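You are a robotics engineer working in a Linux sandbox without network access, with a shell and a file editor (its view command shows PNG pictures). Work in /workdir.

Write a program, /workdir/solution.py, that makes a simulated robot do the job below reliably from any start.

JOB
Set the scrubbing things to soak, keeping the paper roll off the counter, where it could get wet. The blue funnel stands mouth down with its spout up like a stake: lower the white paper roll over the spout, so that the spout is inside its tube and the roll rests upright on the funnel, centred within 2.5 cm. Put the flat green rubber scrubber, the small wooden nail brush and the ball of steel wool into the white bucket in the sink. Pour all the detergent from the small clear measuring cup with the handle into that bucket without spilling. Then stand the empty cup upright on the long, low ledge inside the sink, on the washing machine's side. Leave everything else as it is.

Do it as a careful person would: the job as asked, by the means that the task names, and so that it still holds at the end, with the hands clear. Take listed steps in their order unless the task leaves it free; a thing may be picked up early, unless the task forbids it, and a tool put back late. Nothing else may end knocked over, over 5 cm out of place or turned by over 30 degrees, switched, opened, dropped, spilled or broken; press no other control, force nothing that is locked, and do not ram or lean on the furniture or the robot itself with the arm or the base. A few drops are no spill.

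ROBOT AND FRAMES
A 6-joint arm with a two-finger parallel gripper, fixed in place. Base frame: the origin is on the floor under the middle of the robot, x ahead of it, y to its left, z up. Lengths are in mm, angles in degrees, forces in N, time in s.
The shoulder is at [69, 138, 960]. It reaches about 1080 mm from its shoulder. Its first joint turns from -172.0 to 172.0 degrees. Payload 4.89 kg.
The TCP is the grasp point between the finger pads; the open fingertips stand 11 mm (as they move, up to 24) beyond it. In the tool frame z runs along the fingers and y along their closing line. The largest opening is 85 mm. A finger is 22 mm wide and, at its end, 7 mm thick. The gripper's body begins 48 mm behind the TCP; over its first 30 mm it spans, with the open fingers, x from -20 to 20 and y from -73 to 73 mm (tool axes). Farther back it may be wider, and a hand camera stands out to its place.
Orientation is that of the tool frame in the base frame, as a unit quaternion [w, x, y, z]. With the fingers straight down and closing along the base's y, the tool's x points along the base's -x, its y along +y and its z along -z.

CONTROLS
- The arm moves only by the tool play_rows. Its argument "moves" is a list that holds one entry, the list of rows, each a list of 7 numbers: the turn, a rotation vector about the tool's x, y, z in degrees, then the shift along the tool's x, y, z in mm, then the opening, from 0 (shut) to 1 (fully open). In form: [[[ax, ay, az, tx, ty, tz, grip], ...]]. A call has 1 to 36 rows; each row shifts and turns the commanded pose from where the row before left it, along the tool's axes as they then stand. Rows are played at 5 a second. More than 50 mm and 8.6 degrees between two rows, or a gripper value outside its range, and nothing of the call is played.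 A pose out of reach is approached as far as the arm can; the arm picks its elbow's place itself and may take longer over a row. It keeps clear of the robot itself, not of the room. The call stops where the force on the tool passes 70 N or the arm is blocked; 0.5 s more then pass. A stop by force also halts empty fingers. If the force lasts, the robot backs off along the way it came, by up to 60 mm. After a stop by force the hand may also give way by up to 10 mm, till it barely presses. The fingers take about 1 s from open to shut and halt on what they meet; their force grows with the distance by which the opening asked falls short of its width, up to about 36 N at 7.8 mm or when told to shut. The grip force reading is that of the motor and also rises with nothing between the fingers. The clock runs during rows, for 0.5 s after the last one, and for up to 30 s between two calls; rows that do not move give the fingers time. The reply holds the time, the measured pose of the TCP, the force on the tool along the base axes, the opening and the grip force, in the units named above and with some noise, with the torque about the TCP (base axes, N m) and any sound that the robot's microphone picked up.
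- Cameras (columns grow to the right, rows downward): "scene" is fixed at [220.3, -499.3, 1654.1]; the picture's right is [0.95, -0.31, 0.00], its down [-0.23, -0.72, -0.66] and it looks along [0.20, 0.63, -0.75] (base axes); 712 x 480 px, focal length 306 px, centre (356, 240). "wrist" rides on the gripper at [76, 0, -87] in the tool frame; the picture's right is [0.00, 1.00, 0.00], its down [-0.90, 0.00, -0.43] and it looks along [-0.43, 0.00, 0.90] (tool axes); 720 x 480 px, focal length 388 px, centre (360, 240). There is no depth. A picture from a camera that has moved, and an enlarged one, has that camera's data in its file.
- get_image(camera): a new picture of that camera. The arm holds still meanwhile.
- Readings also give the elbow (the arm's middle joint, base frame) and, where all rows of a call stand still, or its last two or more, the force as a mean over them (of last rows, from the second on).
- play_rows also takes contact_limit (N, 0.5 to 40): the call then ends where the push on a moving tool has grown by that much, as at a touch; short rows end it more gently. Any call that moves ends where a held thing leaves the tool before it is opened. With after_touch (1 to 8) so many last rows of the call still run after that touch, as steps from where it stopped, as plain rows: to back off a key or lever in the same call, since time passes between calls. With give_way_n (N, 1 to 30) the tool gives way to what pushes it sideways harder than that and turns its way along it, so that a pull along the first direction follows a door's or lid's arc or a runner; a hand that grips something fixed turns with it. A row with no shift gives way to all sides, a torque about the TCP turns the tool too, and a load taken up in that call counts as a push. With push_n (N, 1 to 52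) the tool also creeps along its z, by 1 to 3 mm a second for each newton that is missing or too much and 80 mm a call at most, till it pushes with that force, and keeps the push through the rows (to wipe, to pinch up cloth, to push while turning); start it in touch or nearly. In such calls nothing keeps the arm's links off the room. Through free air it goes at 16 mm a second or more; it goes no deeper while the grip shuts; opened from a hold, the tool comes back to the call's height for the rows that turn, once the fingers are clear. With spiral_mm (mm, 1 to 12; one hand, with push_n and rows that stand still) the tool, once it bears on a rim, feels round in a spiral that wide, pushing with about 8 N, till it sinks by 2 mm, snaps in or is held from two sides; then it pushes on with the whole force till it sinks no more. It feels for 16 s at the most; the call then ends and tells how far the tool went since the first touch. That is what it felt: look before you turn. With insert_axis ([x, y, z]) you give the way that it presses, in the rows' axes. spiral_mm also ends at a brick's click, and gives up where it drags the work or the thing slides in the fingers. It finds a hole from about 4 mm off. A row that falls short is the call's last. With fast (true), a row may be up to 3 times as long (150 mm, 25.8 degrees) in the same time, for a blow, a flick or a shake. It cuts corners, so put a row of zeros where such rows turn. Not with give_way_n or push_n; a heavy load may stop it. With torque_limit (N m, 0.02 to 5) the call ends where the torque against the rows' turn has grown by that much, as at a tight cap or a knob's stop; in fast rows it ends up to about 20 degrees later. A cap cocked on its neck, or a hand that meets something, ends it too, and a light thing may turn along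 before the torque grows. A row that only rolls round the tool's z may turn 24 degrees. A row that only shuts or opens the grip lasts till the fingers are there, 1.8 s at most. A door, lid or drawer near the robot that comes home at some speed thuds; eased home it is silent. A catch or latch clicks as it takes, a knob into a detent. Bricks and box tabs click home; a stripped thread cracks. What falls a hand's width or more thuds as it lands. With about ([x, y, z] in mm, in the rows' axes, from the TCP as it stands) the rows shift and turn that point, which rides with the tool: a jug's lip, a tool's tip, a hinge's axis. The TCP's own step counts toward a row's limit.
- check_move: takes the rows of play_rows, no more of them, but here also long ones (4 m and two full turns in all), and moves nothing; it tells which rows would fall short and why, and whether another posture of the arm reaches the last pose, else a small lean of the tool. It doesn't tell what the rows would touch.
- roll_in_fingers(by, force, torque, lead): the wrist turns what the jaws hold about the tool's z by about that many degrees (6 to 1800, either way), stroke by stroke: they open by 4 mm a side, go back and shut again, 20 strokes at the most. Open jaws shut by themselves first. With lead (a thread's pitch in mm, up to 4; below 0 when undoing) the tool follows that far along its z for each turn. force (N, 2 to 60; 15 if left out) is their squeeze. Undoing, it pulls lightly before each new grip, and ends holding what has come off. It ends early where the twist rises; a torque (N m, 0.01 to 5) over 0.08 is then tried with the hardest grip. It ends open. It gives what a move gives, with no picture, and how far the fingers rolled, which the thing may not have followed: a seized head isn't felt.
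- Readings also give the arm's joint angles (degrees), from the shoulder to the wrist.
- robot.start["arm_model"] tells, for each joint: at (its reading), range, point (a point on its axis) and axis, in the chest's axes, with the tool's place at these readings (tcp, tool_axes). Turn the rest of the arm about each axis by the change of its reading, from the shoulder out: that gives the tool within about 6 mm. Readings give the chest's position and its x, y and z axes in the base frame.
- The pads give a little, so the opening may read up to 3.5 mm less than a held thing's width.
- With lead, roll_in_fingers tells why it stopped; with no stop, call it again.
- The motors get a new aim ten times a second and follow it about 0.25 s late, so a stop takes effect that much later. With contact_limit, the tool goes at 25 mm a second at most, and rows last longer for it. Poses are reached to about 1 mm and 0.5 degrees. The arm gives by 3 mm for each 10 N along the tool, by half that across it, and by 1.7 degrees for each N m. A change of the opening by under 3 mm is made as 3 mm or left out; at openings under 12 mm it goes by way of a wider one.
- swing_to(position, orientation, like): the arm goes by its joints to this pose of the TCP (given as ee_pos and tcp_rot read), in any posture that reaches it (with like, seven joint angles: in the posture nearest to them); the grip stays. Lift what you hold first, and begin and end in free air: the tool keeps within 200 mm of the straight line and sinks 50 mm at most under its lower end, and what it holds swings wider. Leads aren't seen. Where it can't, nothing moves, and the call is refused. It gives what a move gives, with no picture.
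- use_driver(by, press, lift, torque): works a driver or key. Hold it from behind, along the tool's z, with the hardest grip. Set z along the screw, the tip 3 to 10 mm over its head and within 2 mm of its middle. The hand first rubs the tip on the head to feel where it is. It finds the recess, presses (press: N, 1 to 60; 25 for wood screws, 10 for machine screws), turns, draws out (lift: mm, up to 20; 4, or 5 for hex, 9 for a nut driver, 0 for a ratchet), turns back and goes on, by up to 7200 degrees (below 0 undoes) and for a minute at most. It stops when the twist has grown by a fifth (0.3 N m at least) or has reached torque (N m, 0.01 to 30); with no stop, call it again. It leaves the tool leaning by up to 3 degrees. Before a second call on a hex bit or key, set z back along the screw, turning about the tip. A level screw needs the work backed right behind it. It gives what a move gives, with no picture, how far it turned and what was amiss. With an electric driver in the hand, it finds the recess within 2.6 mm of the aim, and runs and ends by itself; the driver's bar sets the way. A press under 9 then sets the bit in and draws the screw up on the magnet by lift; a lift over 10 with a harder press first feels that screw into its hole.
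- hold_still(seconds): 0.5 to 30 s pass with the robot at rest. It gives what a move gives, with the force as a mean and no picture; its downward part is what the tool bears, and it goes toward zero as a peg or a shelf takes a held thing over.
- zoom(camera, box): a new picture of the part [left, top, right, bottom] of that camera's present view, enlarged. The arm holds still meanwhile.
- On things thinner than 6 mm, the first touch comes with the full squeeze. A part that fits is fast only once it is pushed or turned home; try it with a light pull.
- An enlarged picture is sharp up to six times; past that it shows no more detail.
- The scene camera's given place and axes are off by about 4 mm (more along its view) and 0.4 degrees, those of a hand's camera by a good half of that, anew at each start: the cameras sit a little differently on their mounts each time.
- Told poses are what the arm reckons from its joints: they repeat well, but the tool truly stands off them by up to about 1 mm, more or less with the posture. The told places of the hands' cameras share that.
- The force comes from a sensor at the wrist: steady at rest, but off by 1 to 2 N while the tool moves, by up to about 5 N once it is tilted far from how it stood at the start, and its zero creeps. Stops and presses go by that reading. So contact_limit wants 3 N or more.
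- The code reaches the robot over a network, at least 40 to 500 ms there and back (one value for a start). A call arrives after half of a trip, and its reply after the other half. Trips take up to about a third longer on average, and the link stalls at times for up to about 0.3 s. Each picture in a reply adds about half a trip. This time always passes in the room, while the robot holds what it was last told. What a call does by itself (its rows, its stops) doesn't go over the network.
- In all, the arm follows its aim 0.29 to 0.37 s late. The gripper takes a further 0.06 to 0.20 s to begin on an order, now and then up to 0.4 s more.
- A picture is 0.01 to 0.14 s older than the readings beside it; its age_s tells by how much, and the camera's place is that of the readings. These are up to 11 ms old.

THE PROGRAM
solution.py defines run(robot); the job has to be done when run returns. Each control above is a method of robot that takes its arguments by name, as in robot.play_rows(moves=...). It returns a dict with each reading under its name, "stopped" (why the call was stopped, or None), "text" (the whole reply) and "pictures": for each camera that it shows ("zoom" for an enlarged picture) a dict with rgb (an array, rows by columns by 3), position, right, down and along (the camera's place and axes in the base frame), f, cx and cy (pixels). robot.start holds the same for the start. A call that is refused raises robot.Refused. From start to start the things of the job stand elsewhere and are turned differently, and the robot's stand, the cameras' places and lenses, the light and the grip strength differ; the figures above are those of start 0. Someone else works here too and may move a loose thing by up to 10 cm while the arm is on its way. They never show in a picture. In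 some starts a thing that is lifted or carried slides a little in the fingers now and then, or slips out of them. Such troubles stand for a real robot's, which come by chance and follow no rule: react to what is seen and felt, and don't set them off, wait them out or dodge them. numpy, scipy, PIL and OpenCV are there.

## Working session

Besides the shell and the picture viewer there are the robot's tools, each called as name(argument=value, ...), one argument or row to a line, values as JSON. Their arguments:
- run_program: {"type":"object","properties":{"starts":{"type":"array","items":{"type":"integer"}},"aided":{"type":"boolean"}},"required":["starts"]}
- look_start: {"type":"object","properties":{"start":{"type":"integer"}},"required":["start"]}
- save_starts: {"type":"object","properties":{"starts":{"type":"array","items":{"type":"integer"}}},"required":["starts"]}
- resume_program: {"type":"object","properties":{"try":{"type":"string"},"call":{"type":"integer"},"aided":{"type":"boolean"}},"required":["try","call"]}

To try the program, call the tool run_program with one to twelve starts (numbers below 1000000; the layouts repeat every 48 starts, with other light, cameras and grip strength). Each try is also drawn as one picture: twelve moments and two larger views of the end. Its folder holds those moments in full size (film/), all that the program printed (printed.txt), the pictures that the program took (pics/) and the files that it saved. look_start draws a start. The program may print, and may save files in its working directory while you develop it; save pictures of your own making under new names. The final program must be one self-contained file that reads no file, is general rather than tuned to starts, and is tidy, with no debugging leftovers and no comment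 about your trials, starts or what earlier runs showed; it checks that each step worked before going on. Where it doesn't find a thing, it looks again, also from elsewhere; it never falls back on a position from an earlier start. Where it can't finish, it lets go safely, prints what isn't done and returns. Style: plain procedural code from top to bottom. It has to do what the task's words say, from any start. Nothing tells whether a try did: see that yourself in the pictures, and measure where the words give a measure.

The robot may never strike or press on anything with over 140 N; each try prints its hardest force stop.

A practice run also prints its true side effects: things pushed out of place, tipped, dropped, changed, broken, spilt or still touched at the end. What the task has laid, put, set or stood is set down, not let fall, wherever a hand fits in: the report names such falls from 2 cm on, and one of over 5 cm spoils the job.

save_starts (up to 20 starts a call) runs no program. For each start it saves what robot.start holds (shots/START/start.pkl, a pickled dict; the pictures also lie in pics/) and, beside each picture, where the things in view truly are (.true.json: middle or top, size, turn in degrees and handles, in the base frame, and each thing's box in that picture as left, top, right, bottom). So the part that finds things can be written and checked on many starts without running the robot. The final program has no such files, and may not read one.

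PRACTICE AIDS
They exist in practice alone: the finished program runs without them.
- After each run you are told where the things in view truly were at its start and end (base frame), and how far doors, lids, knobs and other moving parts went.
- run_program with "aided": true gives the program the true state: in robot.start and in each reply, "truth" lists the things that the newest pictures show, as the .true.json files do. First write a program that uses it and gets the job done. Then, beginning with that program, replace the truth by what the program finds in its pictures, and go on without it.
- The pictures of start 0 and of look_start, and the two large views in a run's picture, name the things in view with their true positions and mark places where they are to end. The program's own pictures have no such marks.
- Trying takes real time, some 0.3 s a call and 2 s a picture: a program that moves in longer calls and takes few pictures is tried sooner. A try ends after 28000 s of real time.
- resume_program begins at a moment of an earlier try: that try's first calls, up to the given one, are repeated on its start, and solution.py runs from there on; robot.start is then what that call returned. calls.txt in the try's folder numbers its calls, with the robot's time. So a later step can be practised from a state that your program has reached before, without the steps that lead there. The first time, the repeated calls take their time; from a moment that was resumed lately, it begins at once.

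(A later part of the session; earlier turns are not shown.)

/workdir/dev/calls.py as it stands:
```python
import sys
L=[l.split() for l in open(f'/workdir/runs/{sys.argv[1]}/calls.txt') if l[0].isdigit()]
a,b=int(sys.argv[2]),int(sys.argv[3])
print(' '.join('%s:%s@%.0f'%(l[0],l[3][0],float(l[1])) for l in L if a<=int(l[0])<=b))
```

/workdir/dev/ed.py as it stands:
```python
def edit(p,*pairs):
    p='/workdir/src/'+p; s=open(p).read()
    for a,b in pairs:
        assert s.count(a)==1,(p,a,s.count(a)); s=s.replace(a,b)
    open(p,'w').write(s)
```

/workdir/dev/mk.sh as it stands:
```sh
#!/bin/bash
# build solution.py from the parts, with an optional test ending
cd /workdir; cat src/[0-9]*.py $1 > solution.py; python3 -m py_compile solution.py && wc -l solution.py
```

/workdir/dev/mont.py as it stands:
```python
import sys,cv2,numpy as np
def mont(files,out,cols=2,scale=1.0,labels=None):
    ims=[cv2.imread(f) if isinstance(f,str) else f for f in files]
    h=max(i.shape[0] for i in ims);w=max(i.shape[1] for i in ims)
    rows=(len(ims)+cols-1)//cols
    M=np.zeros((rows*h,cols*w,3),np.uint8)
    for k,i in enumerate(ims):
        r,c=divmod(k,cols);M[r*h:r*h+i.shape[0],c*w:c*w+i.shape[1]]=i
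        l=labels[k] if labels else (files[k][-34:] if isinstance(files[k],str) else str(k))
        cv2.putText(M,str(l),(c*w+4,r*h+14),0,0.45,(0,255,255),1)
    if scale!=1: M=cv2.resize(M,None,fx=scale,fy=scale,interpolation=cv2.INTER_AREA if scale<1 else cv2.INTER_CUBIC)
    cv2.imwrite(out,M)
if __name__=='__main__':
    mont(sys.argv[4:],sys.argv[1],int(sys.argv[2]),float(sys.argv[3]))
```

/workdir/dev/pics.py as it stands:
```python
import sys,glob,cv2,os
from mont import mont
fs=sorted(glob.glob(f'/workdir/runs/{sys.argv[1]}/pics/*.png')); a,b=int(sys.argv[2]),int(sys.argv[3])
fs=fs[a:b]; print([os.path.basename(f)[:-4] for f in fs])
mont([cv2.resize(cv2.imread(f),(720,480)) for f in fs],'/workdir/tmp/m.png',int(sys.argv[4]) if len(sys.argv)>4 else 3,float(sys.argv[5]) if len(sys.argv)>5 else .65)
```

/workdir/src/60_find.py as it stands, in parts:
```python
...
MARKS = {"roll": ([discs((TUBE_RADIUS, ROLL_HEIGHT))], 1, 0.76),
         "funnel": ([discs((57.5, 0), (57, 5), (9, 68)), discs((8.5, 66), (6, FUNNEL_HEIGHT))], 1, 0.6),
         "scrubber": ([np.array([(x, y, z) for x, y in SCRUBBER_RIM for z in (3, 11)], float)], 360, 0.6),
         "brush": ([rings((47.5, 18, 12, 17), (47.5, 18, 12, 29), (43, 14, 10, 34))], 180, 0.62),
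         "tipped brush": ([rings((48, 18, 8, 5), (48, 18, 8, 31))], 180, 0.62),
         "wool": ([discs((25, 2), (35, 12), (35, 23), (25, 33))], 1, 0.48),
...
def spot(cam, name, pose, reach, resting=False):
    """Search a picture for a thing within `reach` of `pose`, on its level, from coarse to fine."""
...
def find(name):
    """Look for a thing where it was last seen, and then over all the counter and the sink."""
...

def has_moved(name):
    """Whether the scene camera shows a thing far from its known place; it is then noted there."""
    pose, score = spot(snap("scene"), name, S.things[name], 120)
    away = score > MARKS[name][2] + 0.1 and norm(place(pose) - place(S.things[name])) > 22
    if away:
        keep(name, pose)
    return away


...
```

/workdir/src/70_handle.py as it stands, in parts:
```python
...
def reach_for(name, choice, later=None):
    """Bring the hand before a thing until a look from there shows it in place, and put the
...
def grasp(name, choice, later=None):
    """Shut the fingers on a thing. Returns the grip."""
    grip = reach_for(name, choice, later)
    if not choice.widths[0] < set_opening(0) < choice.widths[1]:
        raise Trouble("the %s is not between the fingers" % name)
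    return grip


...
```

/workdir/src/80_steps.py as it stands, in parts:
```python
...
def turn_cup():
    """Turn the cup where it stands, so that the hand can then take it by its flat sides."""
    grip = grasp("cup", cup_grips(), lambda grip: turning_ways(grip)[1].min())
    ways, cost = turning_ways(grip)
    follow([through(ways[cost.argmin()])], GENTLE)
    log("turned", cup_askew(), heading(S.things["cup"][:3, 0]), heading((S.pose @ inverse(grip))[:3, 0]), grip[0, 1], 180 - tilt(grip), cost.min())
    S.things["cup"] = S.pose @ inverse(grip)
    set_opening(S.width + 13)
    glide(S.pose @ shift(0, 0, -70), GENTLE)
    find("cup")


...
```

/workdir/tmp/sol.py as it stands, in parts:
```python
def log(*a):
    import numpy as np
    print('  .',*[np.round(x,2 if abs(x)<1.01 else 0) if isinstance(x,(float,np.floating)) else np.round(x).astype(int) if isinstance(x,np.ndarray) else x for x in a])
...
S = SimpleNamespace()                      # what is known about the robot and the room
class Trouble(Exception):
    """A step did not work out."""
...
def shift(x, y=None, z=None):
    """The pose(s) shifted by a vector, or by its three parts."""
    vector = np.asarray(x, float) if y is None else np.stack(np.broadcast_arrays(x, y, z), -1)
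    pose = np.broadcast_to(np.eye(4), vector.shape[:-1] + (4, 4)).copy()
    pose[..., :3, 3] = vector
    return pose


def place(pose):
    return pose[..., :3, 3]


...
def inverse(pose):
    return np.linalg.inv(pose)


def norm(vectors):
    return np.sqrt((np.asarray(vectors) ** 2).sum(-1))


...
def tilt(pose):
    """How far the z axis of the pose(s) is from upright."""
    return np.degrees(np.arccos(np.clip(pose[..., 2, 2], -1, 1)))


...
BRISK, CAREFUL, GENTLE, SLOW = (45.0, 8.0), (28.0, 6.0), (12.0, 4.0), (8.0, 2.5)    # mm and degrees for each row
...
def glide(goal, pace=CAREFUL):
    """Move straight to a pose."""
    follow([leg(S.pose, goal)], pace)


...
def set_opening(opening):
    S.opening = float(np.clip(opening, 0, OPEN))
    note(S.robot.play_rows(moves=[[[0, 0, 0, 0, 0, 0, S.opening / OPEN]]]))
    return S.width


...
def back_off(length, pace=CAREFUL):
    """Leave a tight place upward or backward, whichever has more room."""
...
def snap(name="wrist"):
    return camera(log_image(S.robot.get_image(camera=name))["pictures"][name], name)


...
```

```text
truly, at the start (base frame, mm): kitchen roll middle [11.0, -537.0, 1029.0], turned -133.0 degrees; funnel middle [155.0, -672.0, 976.0], turned 117.0 degrees; silicone scrubber middle [798.0, -382.0, 935.0], turned -135.0 degrees; bucket middle [500.0, -352.0, 751.0], turned -129.0 degrees; nail brush middle [551.0, 32.0, 931.0], turned 11.0 degrees; steel scourer middle [714.0, -93.0, 931.0], turned 107.0 degrees; measuring cup middle [845.0, -265.0, 957.0], turned 169.0 degrees; sink ledge top [242.0, -536.0, 828.0], turned -135.0 degrees
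truly, at the end (base frame, mm): kitchen roll middle [157.0, -682.0, 1086.0], turned -69.0 degrees; funnel middle [157.0, -676.0, 976.0], turned 117.0 degrees; silicone scrubber middle [475.0, -319.0, 633.0], turned 112.0 degrees; bucket middle [500.0, -352.0, 751.0], turned -129.0 degrees; nail brush middle [537.0, -273.0, 643.0], turned 93.0 degrees; steel scourer middle [440.0, -384.0, 643.0], turned -51.0 degrees; measuring cup middle [252.0, -531.0, 871.0], turned 7.0 degrees; sink ledge top [242.0, -536.0, 828.0], turned -135.0 degrees; swivel spout middle [603.0, -478.0, 1019.0], turned to 35.5 degrees (shut -35.0, open 60.0); bucket handle middle [414.0, -458.0, 886.0], turned to -0.0 degrees (shut 0.0, open 164.0); night light middle [774.0, -94.0, 1216.0], turned -45.0 degrees; cold tap handle middle [638.0, -531.0, 969.0], turned to 0.0 degrees (shut 0.0, open 80.0); hand soap pump middle [378.0, -647.0, 976.0], slid to -0.0 (shut 0.0, open 9.0)
truly, parts that move: hand soap pump slides from 0 (shut) to 9 (open) mm: -0 at the start, -0 to -0 on the way, -0 at the end; castile soap pump slides from 0 (shut) to 9 (open) mm: -0 at the start, -0 to -0 on the way, -0 at the end; swivel spout turns from -35 (shut) to 60 (open) degrees: 35.5 at the start, 35.5 to 35.5 on the way, 35.5 at the end; cold tap handle turns from 0 (shut) to 80 (open) degrees: 0 at the start, 0 to 0 on the way, 0 at the end; hot tap handle turns from 0 (shut) to 80 (open) degrees: 0 at the start, 0 to 0 on the way, 0 at the end; bucket handle turns from 0 (shut) to 164 (open) degrees: -0 at the start, -0 to -0 on the way, -0 at the end; soil level dial turns from 0 (shut) to 114 (open) degrees: 76 at the start, 76 to 76 on the way, 76 at the end; wash temperature dial turns from 0 (shut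) to 114 (open) degrees: 76 at the start, 76 to 76 on the way, 76 at the end
  . trace 0.76 [-2 -3  1] 1.0
  . trace 0.79 [ 0 -2  0] 0.11
  . held 0.69 [-1  6 -1 -1  1 -1] 1.0
  .    true tilt 0 errs [ 1 -2  1] [0 2 0] lean 24
  . held 0.62 [ 0  7 -1 -1  1 -1] 3.0
  .    true tilt 2 errs [ 0 -3  1] [0 1 0] lean 24
  . roll touch 8.0 0.0 0.0
  . trace 0.69 [ 6 -5  2] 2.0
  . roll off [ 6 -3 57] 2.0
  .    true tilt 2 errs [0 0 0] lean 24
  . SLID scrubber [ -2 -10  -1] 7 7.0
  . scrubber touch -4.0 limit 20
  . scrubber in bucket 0.93 [-1  1 -6]
  . brush touch 1.0 limit 30
  . brush in bucket 0.9 [ 2  1 -9]
  . wool touch -4.0 limit 24
  . wool in bucket 0.59 [  4 -12 -18]
  . cup grip -0.26 40.0
  . MOVED wool [ 47 288 651] [ 32 249 643]
  . cup left 0.0
  . cup touch -3.0 limit 30
  . MOVED cup [ 55 352 866] [  3  12 871]
  . cup stands 0.72 0.59 0.72

start 115: the program ran to its end; ended at 431 s after 160 calls; force stops 0; side effects: none; picture: runs/048_start115/film.png
truly, at the start (base frame, mm): kitchen roll middle [365.0, -286.0, 1029.0], turned -122.0 degrees; funnel middle [593.0, -288.0, 976.0], turned 165.0 degrees; silicone scrubber middle [834.0, 344.0, 935.0], turned -90.0 degrees; bucket middle [603.0, 153.0, 751.0], turned -84.0 degrees; nail brush middle [384.0, 496.0, 931.0], turned -163.0 degrees; steel scourer middle [541.0, 483.0, 931.0], turned -96.0 degrees; measuring cup middle [834.0, 445.0, 957.0], turned -37.0 degrees; sink ledge top [550.0, -158.0, 828.0], turned -90.0 degrees
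truly, at the end (base frame, mm): kitchen roll middle [605.0, -292.0, 1086.0], turned -123.0 degrees; funnel middle [593.0, -288.0, 976.0], turned 165.0 degrees; silicone scrubber middle [557.0, 193.0, 633.0], turned 157.0 degrees; bucket middle [603.0, 153.0, 751.0], turned -84.0 degrees; nail brush middle [569.0, 97.0, 643.0], turned 24.0 degrees; steel scourer middle [613.0, 167.0, 643.0], turned 110.0 degrees; measuring cup middle [549.0, -148.0, 871.0], turned 45.0 degrees; swivel spout middle [764.0, 138.0, 1019.0], turned to 35.5 degrees (shut -35.0, open 60.0); bucket handle middle [617.0, 18.0, 886.0], turned to -0.0 degrees (shut 0.0, open 164.0); night light middle [614.0, 530.0, 1216.0], turned 0.0 degrees; cold tap handle middle [827.0, 125.0, 969.0], turned to 0.0 degrees (shut 0.0, open 80.0); hand soap pump middle [725.0, -141.0, 976.0], slid to -0.0 (shut 0.0, open 9.0)
truly, parts that move: soil level dial turns from 0 (shut) to 114 (open) degrees: 76 at the start, 76 to 76 on the way, 76 at the end; hand soap pump slides from 0 (shut) to 9 (open) mm: -0 at the start, -0 to -0 on the way, -0 at the end; swivel spout turns from -35 (shut) to 60 (open) degrees: 35.5 at the start, 35.5 to 35.5 on the way, 35.5 at the end; cold tap handle turns from 0 (shut) to 80 (open) degrees: 0 at the start, 0 to 0 on the way, 0 at the end; castile soap pump slides from 0 (shut) to 9 (open) mm: -0 at the start, -0 to -0 on the way, -0 at the end; bucket handle turns from 0 (shut) to 164 (open) degrees: -0 at the start, -0 to -0 on the way, -0 at the end; hot tap handle turns from 0 (shut) to 80 (open) degrees: 0 at the start, 0 to 0 on the way, 0 at the end; wash temperature dial turns from 0 (shut) to 114 (open) degrees: 76 at the start, 76 to 76 on the way, 76 at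 the end
  . trace 0.75 [ -7 -21   1] 6.0
  . trace 0.67 [ 0 -4 -1] 0.37
  . held 0.55 [ 1 -4 -2  0 -1 -2] 0.51
  .    true tilt 0 errs [-1  1  1] [ 0 -2 -1] lean 0
  . held 0.63 [ 0 -3 -2 -1 -1 -2] 2.0
  .    true tilt 2 errs [1 1 0] [ 0 -1 -2] lean 2
  . roll touch 8.0 0.0 0.0
  . trace 0.66 [-2 -5  1] 1.0
  . roll off [-3 -5 56] 1.0
  .    true tilt 1 errs [-1 -2 -1] lean 1
  . SLID scrubber [ -1 -10  -2] 12 12.0
  . scrubber touch -3.0 limit 16
  . scrubber in bucket 0.93 [ -2   0 -10]
  . brush touch -6.0 limit 28
  . brush in bucket 0.92 [ 0 -5 -9]
  . wool touch -3.0 limit 20
  . wool in bucket 0.48 [  2  -5 -11]
  . turned -63.0 143.0 80.0 -0.26 10.0 1.0
trouble: a move was cut short: the arm did not get there
  . MOVED cup [286 604 957] [254 587 957]
  . cup grip -0.0 40.0
  . cup left 0.0
  . cup touch -2.0 limit 30
  . MOVED cup [ 19 271 866] [  2  10 871]
  . cup stands 0.77 0.77 0.76

start 118: the program ran to its end; ended at 428 s after 160 calls; force stops 0; side effects: none; picture: runs/048_start118/film.png
truly, at the start (base frame, mm): kitchen roll middle [640.0, 104.0, 1029.0], turned 146.0 degrees; funnel middle [861.0, 339.0, 976.0], turned -58.0 degrees; silicone scrubber middle [453.0, 869.0, 935.0], turned -45.0 degrees; bucket middle [426.0, 539.0, 751.0], turned -39.0 degrees; nail brush middle [28.0, 649.0, 931.0], turned 37.0 degrees; steel scourer middle [156.0, 711.0, 931.0], turned -27.0 degrees; measuring cup middle [201.0, 830.0, 957.0], turned -126.0 degrees; sink ledge top [607.0, 313.0, 828.0], turned -45.0 degrees
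truly, at the end (base frame, mm): kitchen roll middle [860.0, 350.0, 1085.0], turned -88.0 degrees; funnel middle [866.0, 341.0, 976.0], turned -58.0 degrees; silicone scrubber middle [418.0, 492.0, 633.0], turned -161.0 degrees; bucket middle [426.0, 539.0, 751.0], turned -39.0 degrees; nail brush middle [349.0, 584.0, 643.0], turned 105.0 degrees; steel scourer middle [428.0, 546.0, 656.0], turned -166.0 degrees; measuring cup middle [601.0, 313.0, 871.0], turned 90.0 degrees; sink ledge top [607.0, 313.0, 828.0], turned -45.0 degrees; swivel spout middle [549.0, 673.0, 1019.0], turned to 35.5 degrees (shut -35.0, open 60.0); bucket handle middle [533.0, 453.0, 886.0], turned to -0.0 degrees (shut 0.0, open 164.0); night light middle [165.0, 844.0, 1216.0], turned 45.0 degrees; cold tap handle middle [602.0, 708.0, 969.0], turned to 0.0 degrees (shut 0.0, open 80.0)
truly, parts that move: hand soap pump slides from 0 (shut) to 9 (open) mm: -0 at the start, -0 to -0 on the way, -0 at the end; castile soap pump slides from 0 (shut) to 9 (open) mm: -0 at the start, -0 to -0 on the way, -0 at the end; swivel spout turns from -35 (shut) to 60 (open) degrees: 35.5 at the start, 35.5 to 35.5 on the way, 35.5 at the end; cold tap handle turns from 0 (shut) to 80 (open) degrees: 0 at the start, 0 to 0 on the way, 0 at the end; bucket handle turns from 0 (shut) to 164 (open) degrees: -0 at the start, -0 to -0 on the way, -0 at the end; hot tap handle turns from 0 (shut) to 80 (open) degrees: 0 at the start, 0 to 0 on the way, 0 at the end; wash temperature dial turns from 0 (shut) to 114 (open) degrees: 76 at the start, 76 to 76 on the way, 76 at the end; soil level dial turns from 0 (shut) to 114 (open) degrees: 76 at the start, 76 to 76 on the way, 76 at the end
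  . trace 0.69 [-7 -6  2] 2.0
  . trace 0.68 [ 0  0 -3] 0.46
  . held 0.54 [-4  4 -1 -3  0 -1] 1.0
  .    true tilt 2 errs [-3 -1  1] [-6  1  0] lean 35
  . held 0.54 [-3  7  0 -4 -1  0] 0.39
  .    true tilt 1 errs [-2 -2  1] [-6  1  1] lean 35
  . roll touch 8.0 0.0 0.0
  . trace 0.73 [-1 -1  1] 0.78
  . roll off [-2  0 56] 0.78
  .    true tilt 1 errs [-2  1  0] lean 35
  . SLID scrubber [-1 -9  0] 6 7.0
  . scrubber touch -5.0 limit 20
  . scrubber in bucket 0.93 [ 1  4 -4]
  . brush touch -5.0 limit 30
  . brush in bucket 0.91 [-4  5 -2]
  . SLID wool [ 3  0 -8] 15 15.0
  . wool touch -5.0 limit 26
  . wool in bucket 0.59 [ 10   9 -22]
  . turned 73.0 -173.0 -100.0 -0.87 40.0 1.0
trouble: a move was cut short: the arm did not get there
  . MOVED cup [ 75 652 957] [ 48 623 957]
  . cup grip 0.0 40.0
  . SLID cup [-1  1  3] 7 0.02
  . SLID cup [-2  0  3] 8 0.36
  . cup left 0.0
  . cup touch -4.0 limit 30
  . MOVED cup [ -6 320 870] [ -6   3 871]
  . cup stands 0.77 0.79 0.25

start 119: the program ran to its end; ended at 333 s after 140 calls; force stops 0; side effects: none; picture: runs/048_start119/film.png
truly, at the start (base frame, mm): kitchen roll middle [435.0, -452.0, 1029.0], turned 93.0 degrees; funnel middle [688.0, -483.0, 976.0], turned 71.0 degrees; silicone scrubber middle [885.0, 194.0, 935.0], turned -90.0 degrees; bucket middle [653.0, 0.0, 751.0], turned -84.0 degrees; nail brush middle [464.0, 332.0, 931.0], turned 10.0 degrees; steel scourer middle [613.0, 286.0, 931.0], turned 179.0 degrees; measuring cup middle [779.0, 324.0, 957.0], turned -103.0 degrees; sink ledge top [600.0, -308.0, 828.0], turned -90.0 degrees
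truly, at the end (base frame, mm): kitchen roll middle [683.0, -495.0, 1086.0], turned 95.0 degrees; funnel middle [690.0, -489.0, 976.0], turned 71.0 degrees; silicone scrubber middle [610.0, 35.0, 633.0], turned 146.0 degrees; bucket middle [653.0, 0.0, 751.0], turned -84.0 degrees; nail brush middle [620.0, -16.0, 651.0], turned -114.0 degrees; steel scourer middle [662.0, 73.0, 652.0], turned 105.0 degrees; measuring cup middle [601.0, -301.0, 871.0], turned 59.0 degrees; sink ledge top [600.0, -308.0, 828.0], turned -90.0 degrees; swivel spout middle [814.0, -13.0, 1019.0], turned to 35.5 degrees (shut -35.0, open 60.0); bucket handle middle [667.0, -135.0, 886.0], turned to -0.0 degrees (shut 0.0, open 164.0); cold tap handle middle [877.0, -25.0, 969.0], turned to 0.0 degrees (shut 0.0, open 80.0); hand soap pump middle [775.0, -294.0, 976.0], slid to -0.0 (shut 0.0, open 9.0)
truly, parts that move: hand soap pump slides from 0 (shut) to 9 (open) mm: -0 at the start, -0 to -0 on the way, -0 at the end; castile soap pump slides from 0 (shut) to 9 (open) mm: -0 at the start, -0 to -0 on the way, -0 at the end; swivel spout turns from -35 (shut) to 60 (open) degrees: 35.5 at the start, 35.5 to 35.5 on the way, 35.5 at the end; cold tap handle turns from 0 (shut) to 80 (open) degrees: 0 at the start, 0 to 0 on the way, 0 at the end; hot tap handle turns from 0 (shut) to 80 (open) degrees: 0 at the start, 0 to 0 on the way, 0 at the end; bucket handle turns from 0 (shut) to 164 (open) degrees: -0 at the start, -0 to -0 on the way, -0 at the end; soil level dial turns from 0 (shut) to 114 (open) degrees: 76 at the start, 76 to 76 on the way, 76 at the end; wash temperature dial turns from 0 (shut) to 114 (open) degrees: 76 at the start, 76 to 76 on the way, 76 at the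 end
  . trace 0.78 [-17   1   1] 4.0
  . trace 0.75 [-1  0  0] 0.16
  . held 0.59 [-2 -6 -2  1 -1 -2] 1.0
  .    true tilt 0 errs [-2  3  2] [-2 -1  0] lean 24
  . held 0.57 [-1 -6 -3  1 -1 -3] 3.0
  .    true tilt 2 errs [-1  2  2] [-1 -2 -1] lean 24
  . roll touch 9.0 0.0 0.0
  . trace 0.79 [ 1 -6  3] 2.0
  . roll off [ 2 -5 58] 2.0
  .    true tilt 2 errs [0 0 1] lean 24
  . SLID scrubber [-16 -10  -4] 15 12.0
  . scrubber touch 4.0 limit 20
  . scrubber in bucket 0.93 [-12  -5 -17]
  . SLID brush [-4  3  0] 21 28.0
  . brush touch -5.0 limit 24
  . brush in bucket 0.92 [10 -3 -9]
  . wool touch -6.0 limit 30
  . wool in bucket 0.64 [  2   4 -19]
  . cup grip -0.26 40.0
  . cup left 0.0
  . cup touch -5.0 limit 30
  . MOVED cup [ 55 348 868] [  1   8 871]
  . cup stands 0.78 0.78 0.78

start 121: the program ran to its end; ended at 382 s after 154 calls; force stops 0; side effects: none; picture: runs/048_start121/film.png
truly, at the start (base frame, mm): kitchen roll middle [164.0, -499.0, 1029.0], turned 73.0 degrees; funnel middle [303.0, -685.0, 976.0], turned -83.0 degrees; silicone scrubber middle [904.0, -346.0, 935.0], turned -135.0 degrees; bucket middle [579.0, -325.0, 751.0], turned -129.0 degrees; nail brush middle [638.0, 85.0, 931.0], turned 33.0 degrees; steel scourer middle [752.0, -16.0, 931.0], turned -60.0 degrees; measuring cup middle [935.0, -230.0, 957.0], turned -21.0 degrees; sink ledge top [348.0, -501.0, 828.0], turned -135.0 degrees
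truly, at the end (base frame, mm): kitchen roll middle [305.0, -676.0, 1086.0], turned 82.0 degrees; funnel middle [301.0, -690.0, 976.0], turned -83.0 degrees; silicone scrubber middle [535.0, -354.0, 633.0], turned 141.0 degrees; bucket middle [579.0, -325.0, 751.0], turned -129.0 degrees; nail brush middle [626.0, -244.0, 643.0], turned 106.0 degrees; steel scourer middle [617.0, -373.0, 643.0], turned -94.0 degrees; measuring cup middle [359.0, -496.0, 871.0], turned 168.0 degrees; sink ledge top [348.0, -501.0, 828.0], turned -135.0 degrees; swivel spout middle [709.0, -443.0, 1019.0], turned to 35.5 degrees (shut -35.0, open 60.0); bucket handle middle [493.0, -431.0, 886.0], turned to -0.0 degrees (shut 0.0, open 164.0); night light middle [880.0, -59.0, 1216.0], turned -45.0 degrees; cold tap handle middle [744.0, -496.0, 969.0], turned to 0.0 degrees (shut 0.0, open 80.0)
truly, parts that move: hand soap pump slides from 0 (shut) to 9 (open) mm: -0 at the start, -0 to -0 on the way, -0 at the end; castile soap pump slides from 0 (shut) to 9 (open) mm: -0 at the start, -0 to -0 on the way, -0 at the end; swivel spout turns from -35 (shut) to 60 (open) degrees: 35.5 at the start, 35.5 to 35.5 on the way, 35.5 at the end; cold tap handle turns from 0 (shut) to 80 (open) degrees: 0 at the start, 0 to 0 on the way, 0 at the end; bucket handle turns from 0 (shut) to 164 (open) degrees: -0 at the start, -0 to -0 on the way, -0 at the end; hot tap handle turns from 0 (shut) to 80 (open) degrees: 0 at the start, 0 to 0 on the way, 0 at the end; soil level dial turns from 0 (shut) to 114 (open) degrees: 76 at the start, 76 to 76 on the way, 76 at the end; wash temperature dial turns from 0 (shut) to 114 (open) degrees: 76 at the start, 76 to 76 on the way, 76 at the end
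  . trace 0.69 [-8  2  1] 2.0
  . trace 0.68 [-2  1  0] 0.6
  . held 0.5 [-2  0  1  0 -1  1] 0.46
  .    true tilt 0 errs [1 1 1] [0 1 1] lean 0
  . held 0.52 [-2 -1  0  0 -1  0] 2.0
  .    true tilt 2 errs [1 1 1] [1 0 1] lean 2
  . roll touch 8.0 0.0 0.0
  . trace 0.71 [-1 -5  2] 3.0
  . roll off [-2 -5 57] 3.0
  .    true tilt 3 errs [-1  0  0] lean 2
trouble: the scrubber is not between the fingers
  . MOVED scrubber [282 502 935] [300 482 935]
  . SLID scrubber [ 0  9 -2] 20 20.0
  . scrubber touch -2.0 limit 22
  . scrubber in bucket 0.95 [  3   7 -17]
  . brush touch -6.0 limit 16
  . brush in bucket 0.91 [ 4  0 -1]
  . wool touch -1.0 limit 20
  . wool in bucket 0.46 [ -4  11 -21]
  . cup grip -0.26 40.0
  . MOVED wool [ 14 293 653] [ 98 279 643]
  . cup left 0.0
  . cup touch -3.0 limit 30
  . cup stands 0.75 0.68 0.73
```

```bash
cd /workdir/dev && ls ../runs/048_start121/pics/*.png | sed 's#.*/##' | nl -v0 | awk '{printf "%s:%s ",$1,$2}'; echo; python3 calls.py 048_start121 36 70; OMP_NUM_THREADS=1 python3 pics.py 048_start121 13 19 3 0.65; echo; python3 calls.py 048_start110 108 135; python3 calls.py 048_start115 108 135
```

```text
0:000_scene.png 1:000_wrist.png 2:003_wrist.png 3:007_wrist.png 4:011_wrist.png 5:012_scene.png 6:015_wrist.png 7:019_wrist.png 8:024_wrist.png 9:032_wrist.png 10:036_scene.png 11:037_wrist.png 12:049_wrist.png 13:053_wrist.png 14:057_wrist.png 15:070_wrist.png 16:075_wrist.png 17:085_scene.png 18:096_wrist.png 19:099_wrist.png 20:103_wrist.png 21:112_scene.png 22:122_wrist.png 23:126_wrist.png 24:130_wrist.png 25:139_scene.png 26:149_wrist.png 27:152_wrist.png 28:156_wrist.png 29:166_scene.png 30:173_wrist.png 31:185_wrist.png 
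36:p@83 37:p@84 38:g@84 39:c@86 40:p@92 41:g@92 42:c@95 43:p@98 44:g@98 45:p@101 46:p@103 47:p@107 48:p@109 49:p@112 50:p@115 51:p@117 52:c@117 53:p@119 54:g@119 55:c@122 56:p@130 57:g@130 58:p@133 59:p@135 60:p@138 61:p@141 62:p@143 63:c@146 64:p@152 65:g@152 66:p@157 67:p@163 68:h@165 69:p@166 70:p@170
['053_wrist', '057_wrist', '070_wrist', '075_wrist', '085_scene', '096_wrist']

108:c@292 109:p@295 110:g@296 111:c@304 112:p@309 113:g@310 114:c@312 115:p@319 116:g@319 117:p@322 118:p@324 119:p@328 120:p@331 121:p@336 122:p@338 123:p@340 124:p@342 125:p@343 126:c@346 127:p@350 128:g@350 129:c@356 130:p@359 131:g@359 132:p@363 133:p@365 134:p@369 135:p@371
108:g@270 109:c@272 110:p@276 111:g@276 112:c@283 113:p@290 114:p@296 115:g@297 116:p@300 117:p@302 118:p@306 119:p@308 120:p@313 121:p@314 122:p@316 123:p@317 124:p@319 125:p@320 126:p@322 127:c@326 128:p@330 129:g@331 130:c@335 131:p@342 132:p@348 133:g@348 134:p@351 135:p@353
```

View /workdir/tmp/m.png

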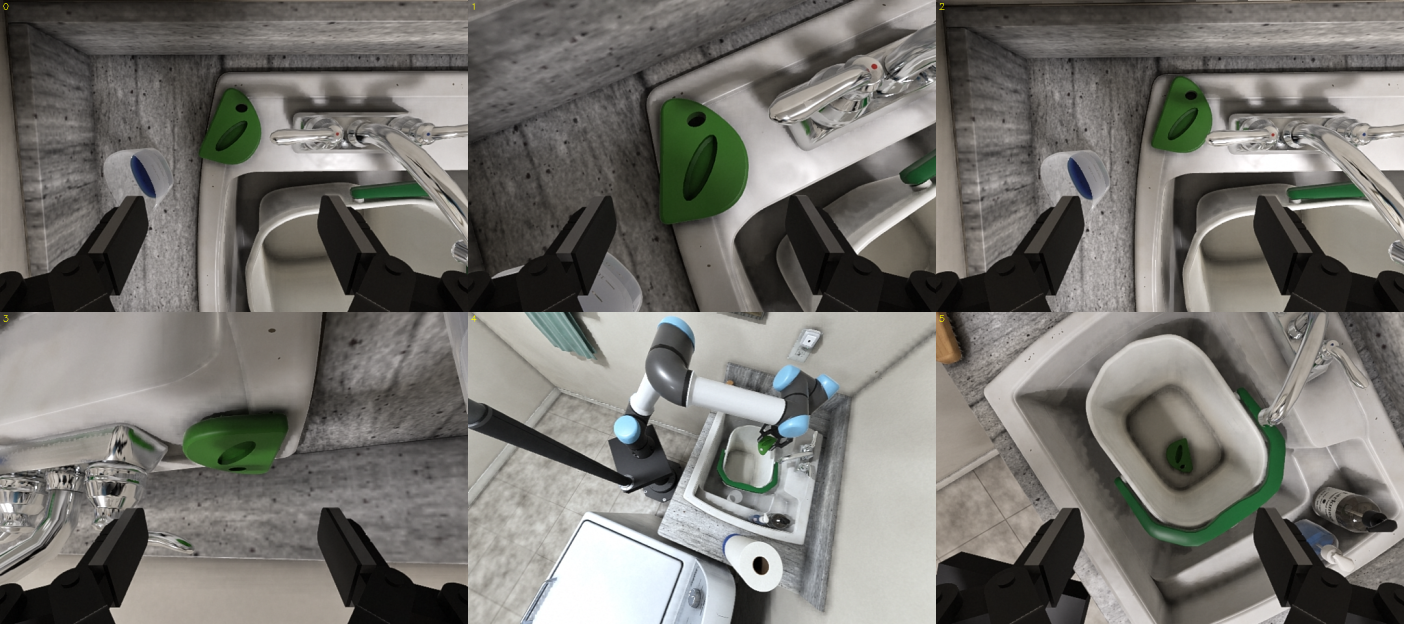

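```bash
cd /workdir && cat > solution.py <<'E'
def run(robot):
    def show(r):
        t = robot.get_image(camera="wrist")["truth"]; t = t["things"] if isinstance(t, dict) else t
        print(r["ee_pos"], r["gripper_width"], r["force"], [(k["centre"], k["yaw"], k["tilt"]) for k in t if "scrubber" in k["name"]])
    show(robot.hold_still(seconds=0.5))
    for g in (0.8, 0.72, 0.6, 0.4, 0):
        show(robot.play_rows(moves=[[[0, 0, 0, 0, 0, 0, g]]]))
E
```

```text
(no output)
```

resume_program(
  try="048_start121",
  call=47,
  aided=true,
)

```text
start 121: the program ran to its end; ended at 117 s after 12 calls; force stops 0; side effects: scrubber is still touched; picture: runs/049_start121/film.png
truly, at the start (base frame, mm): kitchen roll middle [164.0, -499.0, 1029.0], turned 73.0 degrees; funnel middle [303.0, -685.0, 976.0], turned -83.0 degrees; silicone scrubber middle [904.0, -346.0, 935.0], turned -135.0 degrees; bucket middle [579.0, -325.0, 751.0], turned -129.0 degrees; nail brush middle [638.0, 85.0, 931.0], turned 33.0 degrees; steel scourer middle [752.0, -16.0, 931.0], turned -60.0 degrees; measuring cup middle [935.0, -230.0, 957.0], turned -21.0 degrees; sink ledge top [348.0, -501.0, 828.0], turned -135.0 degrees
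truly, at the end (base frame, mm): kitchen roll middle [305.0, -676.0, 1086.0], turned 82.0 degrees; funnel middle [301.0, -690.0, 976.0], turned -83.0 degrees; silicone scrubber middle [903.0, -372.0, 940.0], turned -135.0 degrees; bucket middle [579.0, -325.0, 751.0], turned -129.0 degrees; nail brush middle [638.0, 85.0, 931.0], turned 33.0 degrees; steel scourer middle [752.0, -16.0, 931.0], turned -60.0 degrees; sink ledge top [348.0, -501.0, 828.0], turned -135.0 degrees; hot tap handle middle [823.0, -416.0, 969.0], turned to 0.0 degrees (shut 0.0, open 80.0); cold tap handle middle [744.0, -496.0, 969.0], turned to 0.0 degrees (shut 0.0, open 80.0); swivel spout middle [709.0, -443.0, 1019.0], turned to 35.5 degrees (shut -35.0, open 60.0); night light middle [880.0, -59.0, 1216.0], turned -45.0 degrees; bucket handle middle [493.0, -431.0, 886.0], turned to -0.0 degrees (shut 0.0, open 164.0)
truly, parts that move: hand soap pump slides from 0 (shut) to 9 (open) mm: -0 at the start, -0 to -0 on the way, -0 at the end; castile soap pump slides from 0 (shut) to 9 (open) mm: -0 at the start, -0 to -0 on the way, -0 at the end; swivel spout turns from -35 (shut) to 60 (open) degrees: 35.5 at the start, 35.5 to 35.5 on the way, 35.5 at the end; cold tap handle turns from 0 (shut) to 80 (open) degrees: 0 at the start, 0 to 0 on the way, 0 at the end; bucket handle turns from 0 (shut) to 164 (open) degrees: -0 at the start, -0 to -0 on the way, -0 at the end; hot tap handle turns from 0 (shut) to 80 (open) degrees: 0 at the start, 0 to 0 on the way, 0 at the end; soil level dial turns from 0 (shut) to 114 (open) degrees: 76 at the start, 76 to 76 on the way, 76 at the end
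[893.6, -341.0, 955.7] 78.3 [0.2, -1.3, 0.5] [([889.0, -374.0, 935.0], -137.0, 6)]
[893.3, -341.3, 957.8] 68.9 [-2.5, -2.1, 2.8] [([893.0, -374.0, 935.0], -137.0, 6)]
[894.1, -341.1, 959.3] 61.2 [0.2, -1.6, 5.4] [([897.0, -373.0, 936.0], -137.0, 7)]
[893.2, -341.2, 960.8] 51.9 [-2.9, -1.9, 7.3] [([901.0, -373.0, 936.0], -136.0, 8)]
[894.9, -339.2, 964.3] 36.3 [3.3, 1.7, 12.1] [([903.0, -372.0, 938.0], -135.0, 10)]
[895.4, -338.5, 966.8] 31.9 [4.6, 3.3, 15.8] [([903.0, -372.0, 940.0], -135.0, 12)]
```

```bash
cd /workdir && cat > solution.py <<'E'
def run(robot):
    def show(r):
        t = robot.get_image(camera="wrist")["truth"]; t = t["things"] if isinstance(t, dict) else t
        print(r["time_s"], r["ee_pos"], r["gripper_width"], r["force"], [(k["centre"], k["yaw"], k["tilt"]) for k in t if "scrubber" in k["name"]])
    show(robot.hold_still(seconds=0.5))
    for g in range(5):
        show(robot.play_rows(moves=[[[0, 0, 0, 0, 0, 4, 78.3/85]]*2]))
E
```

```text
(no output)
```

resume_program(
  try="048_start121",
  call=46,
  aided=true,
)

```text
start 121: the program ran to its end; ended at 112 s after 12 calls; force stops 0; side effects: none; picture: runs/050_start121/film.png
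truly, at the start (base frame, mm): kitchen roll middle [164.0, -499.0, 1029.0], turned 73.0 degrees; funnel middle [303.0, -685.0, 976.0], turned -83.0 degrees; silicone scrubber middle [904.0, -346.0, 935.0], turned -135.0 degrees; bucket middle [579.0, -325.0, 751.0], turned -129.0 degrees; nail brush middle [638.0, 85.0, 931.0], turned 33.0 degrees; steel scourer middle [752.0, -16.0, 931.0], turned -60.0 degrees; measuring cup middle [935.0, -230.0, 957.0], turned -21.0 degrees; sink ledge top [348.0, -501.0, 828.0], turned -135.0 degrees
truly, at the end (base frame, mm): kitchen roll middle [305.0, -676.0, 1086.0], turned 82.0 degrees; funnel middle [301.0, -690.0, 976.0], turned -83.0 degrees; silicone scrubber middle [889.0, -373.0, 935.0], turned -137.0 degrees; bucket middle [579.0, -325.0, 751.0], turned -129.0 degrees; nail brush middle [638.0, 85.0, 931.0], turned 33.0 degrees; steel scourer middle [752.0, -16.0, 931.0], turned -60.0 degrees; sink ledge top [348.0, -501.0, 828.0], turned -135.0 degrees; hot tap handle middle [823.0, -416.0, 969.0], turned to 0.0 degrees (shut 0.0, open 80.0); cold tap handle middle [744.0, -496.0, 969.0], turned to 0.0 degrees (shut 0.0, open 80.0); swivel spout middle [709.0, -443.0, 1019.0], turned to 35.5 degrees (shut -35.0, open 60.0); night light middle [880.0, -59.0, 1216.0], turned -45.0 degrees; bucket handle middle [493.0, -431.0, 886.0], turned to -0.0 degrees (shut 0.0, open 164.0)
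truly, parts that move: hand soap pump slides from 0 (shut) to 9 (open) mm: -0 at the start, -0 to -0 on the way, -0 at the end; castile soap pump slides from 0 (shut) to 9 (open) mm: -0 at the start, -0 to -0 on the way, -0 at the end; swivel spout turns from -35 (shut) to 60 (open) degrees: 35.5 at the start, 35.5 to 35.5 on the way, 35.5 at the end; cold tap handle turns from 0 (shut) to 80 (open) degrees: 0 at the start, 0 to 0 on the way, 0 at the end; bucket handle turns from 0 (shut) to 164 (open) degrees: -0 at the start, -0 to -0 on the way, -0 at the end; hot tap handle turns from 0 (shut) to 80 (open) degrees: 0 at the start, 0 to 0 on the way, 0 at the end; soil level dial turns from 0 (shut) to 114 (open) degrees: 76 at the start, 76 to 76 on the way, 76 at the end
104.2 [884.0, -314.3, 993.9] 78.3 [0.1, -1.0, 0.2] [([889.0, -373.0, 935.0], -137.0, 6)]
105.7 [885.8, -319.6, 987.5] 78.3 [-0.1, -1.2, 0.0] [([889.0, -373.0, 935.0], -137.0, 6)]
107.2 [887.3, -324.1, 981.3] 78.3 [0.3, -1.1, -0.2] [([889.0, -373.0, 935.0], -137.0, 6)]
108.6 [889.3, -328.1, 974.8] 78.3 [0.2, -1.3, -0.2] [([889.0, -373.0, 935.0], -137.0, 6)]
110.1 [890.7, -332.1, 968.3] 78.3 [0.0, -1.3, -0.1] [([889.0, -373.0, 935.0], -137.0, 6)]
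111.5 [892.8, -337.4, 962.1] 78.3 [0.0, -0.9, -0.1] [([889.0, -373.0, 935.0], -137.0, 6)]
```

```bash
cd /workdir/runs && python3 - <<'E'
import glob,re
n=0
for f in sorted(glob.glob('0*/printed.txt')):
    t=open(f).read()
    if 'cup stands' in t and 'SLID' in t: n+=1
    prev=''
    for l in t.split('\n'):
        if 'MOVED' in l:
            v=[int(x) for x in re.findall(r'-?\d+',l)]
            if v[2]>900 and not ('cup' in l and ('turned' in prev or 'cut short' in prev or 'would fall' in prev)): print(f[:-12],l.strip(),'| after:',prev.strip()[:50])
        prev=l
print(n)
E
```

```text
020_start14 [find bucket] MOVED funnel [  19. -154.  976.] [  18. -150.  976.] 0 tcp [  12.7 -128.2 1260.4] | after: roll seated at [  19.2 -165.2  975.9] [-0.3  0.2 -
020_start3 [find wool] MOVED wool [-43. 621. 931.] [ 30. 635. 931.] 0 tcp [ -42.3  621.1 1008.3] | after: brush touched 2.844810035549699 5.875966335479202 
020_start6 [find bucket] MOVED funnel [ 178. -161.  976.] [ 191. -157.  976.] 0 tcp [ 139.6 -126.3 1266.2] | after: roll seated at [ 167.2 -160.2  977.8] [-0.8  1.   
045_start30 . MOVED brush [-175  658  931] [-213  636  931] | after: . scrubber in bucket 0.92 [ -3   3 -13]
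045_start51 . MOVED scrubber [285 503 935] [304 474 935] | after: trouble: the scrubber is not between the fingers
045_start57 . MOVED scrubber [284 503 935] [280 474 934] | after: trouble: the scrubber is not between the fingers
045_start60 . MOVED brush [-185  662  931] [-153  614  931] | after: . scrubber in bucket 0.93 [-3 -2 -6]
045_start66 . MOVED brush [-142  579  931] [-76 600 931] | after: trouble: the brush is not between the fingers
047_start60 . MOVED scrubber [284 504 935] [283 473 934] | after: .    true tilt 1 errs [0 3 0] lean 35
047_start60 . MOVED brush [-185  662  931] [-155  631  931] | after: . scrubber in bucket 0.93 [-4 -3 -6]
048_start106 . MOVED brush [-113  598  931] [-176  592  931] | after: . scrubber in bucket 0.94 [  1   1 -10]
048_start112 . MOVED brush [-178  578  931] [-98 602 931] | after: . scrubber in bucket 0.94 [  1  -3 -11]
048_start121 . MOVED scrubber [282 502 935] [300 482 935] | after: trouble: the scrubber is not between the fingers
27
```

```bash
cd /workdir/dev && python3 - <<'E'
from ed import edit
edit('80_steps.py',
('''    set_opening(S.width + 13)
    glide(S.pose @ shift(0, 0, -70), GENTLE)
    find("cup")''','''    set_opening(S.width + 13)
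    back_off(70, GENTLE)
    find("cup")'''))
edit('60_find.py',
('''def has_moved(name):
    """Whether the scene camera shows a thing far from its known place; it is then noted there."""
    pose, score = spot(snap("scene"), name, S.things[name], 120)
    away = score > MARKS[name][2] + 0.1 and norm(place(pose) - place(S.things[name])) > 22
''','''def has_moved(name, view="scene", distance=22):
    """Whether a new picture shows a thing away from its known place; it is then noted there."""
    pose, score = spot(snap(view), name, S.things[name], 120)
    if view == "wrist": log("last look", name, score, place(inverse(S.things[name]) @ pose), "lean", 180 - tilt(S.pose), "cam z", (S.pose @ S.mount)[2, 3] - pose[2, 3])
    away = score > MARKS[name][2] + 0.1 and norm(place(pose) - place(S.things[name])) > distance
'''))
edit('70_handle.py',
('''    grip = reach_for(name, choice, later)
    if not choice''','''    grip = reach_for(name, choice, later)
    if name != "roll" and has_moved(name, "wrist", 14):
        raise Trouble("the %s has been moved" % name)
    if not choice'''))
E
./mk.sh
```

```text
1587 solution.py
```

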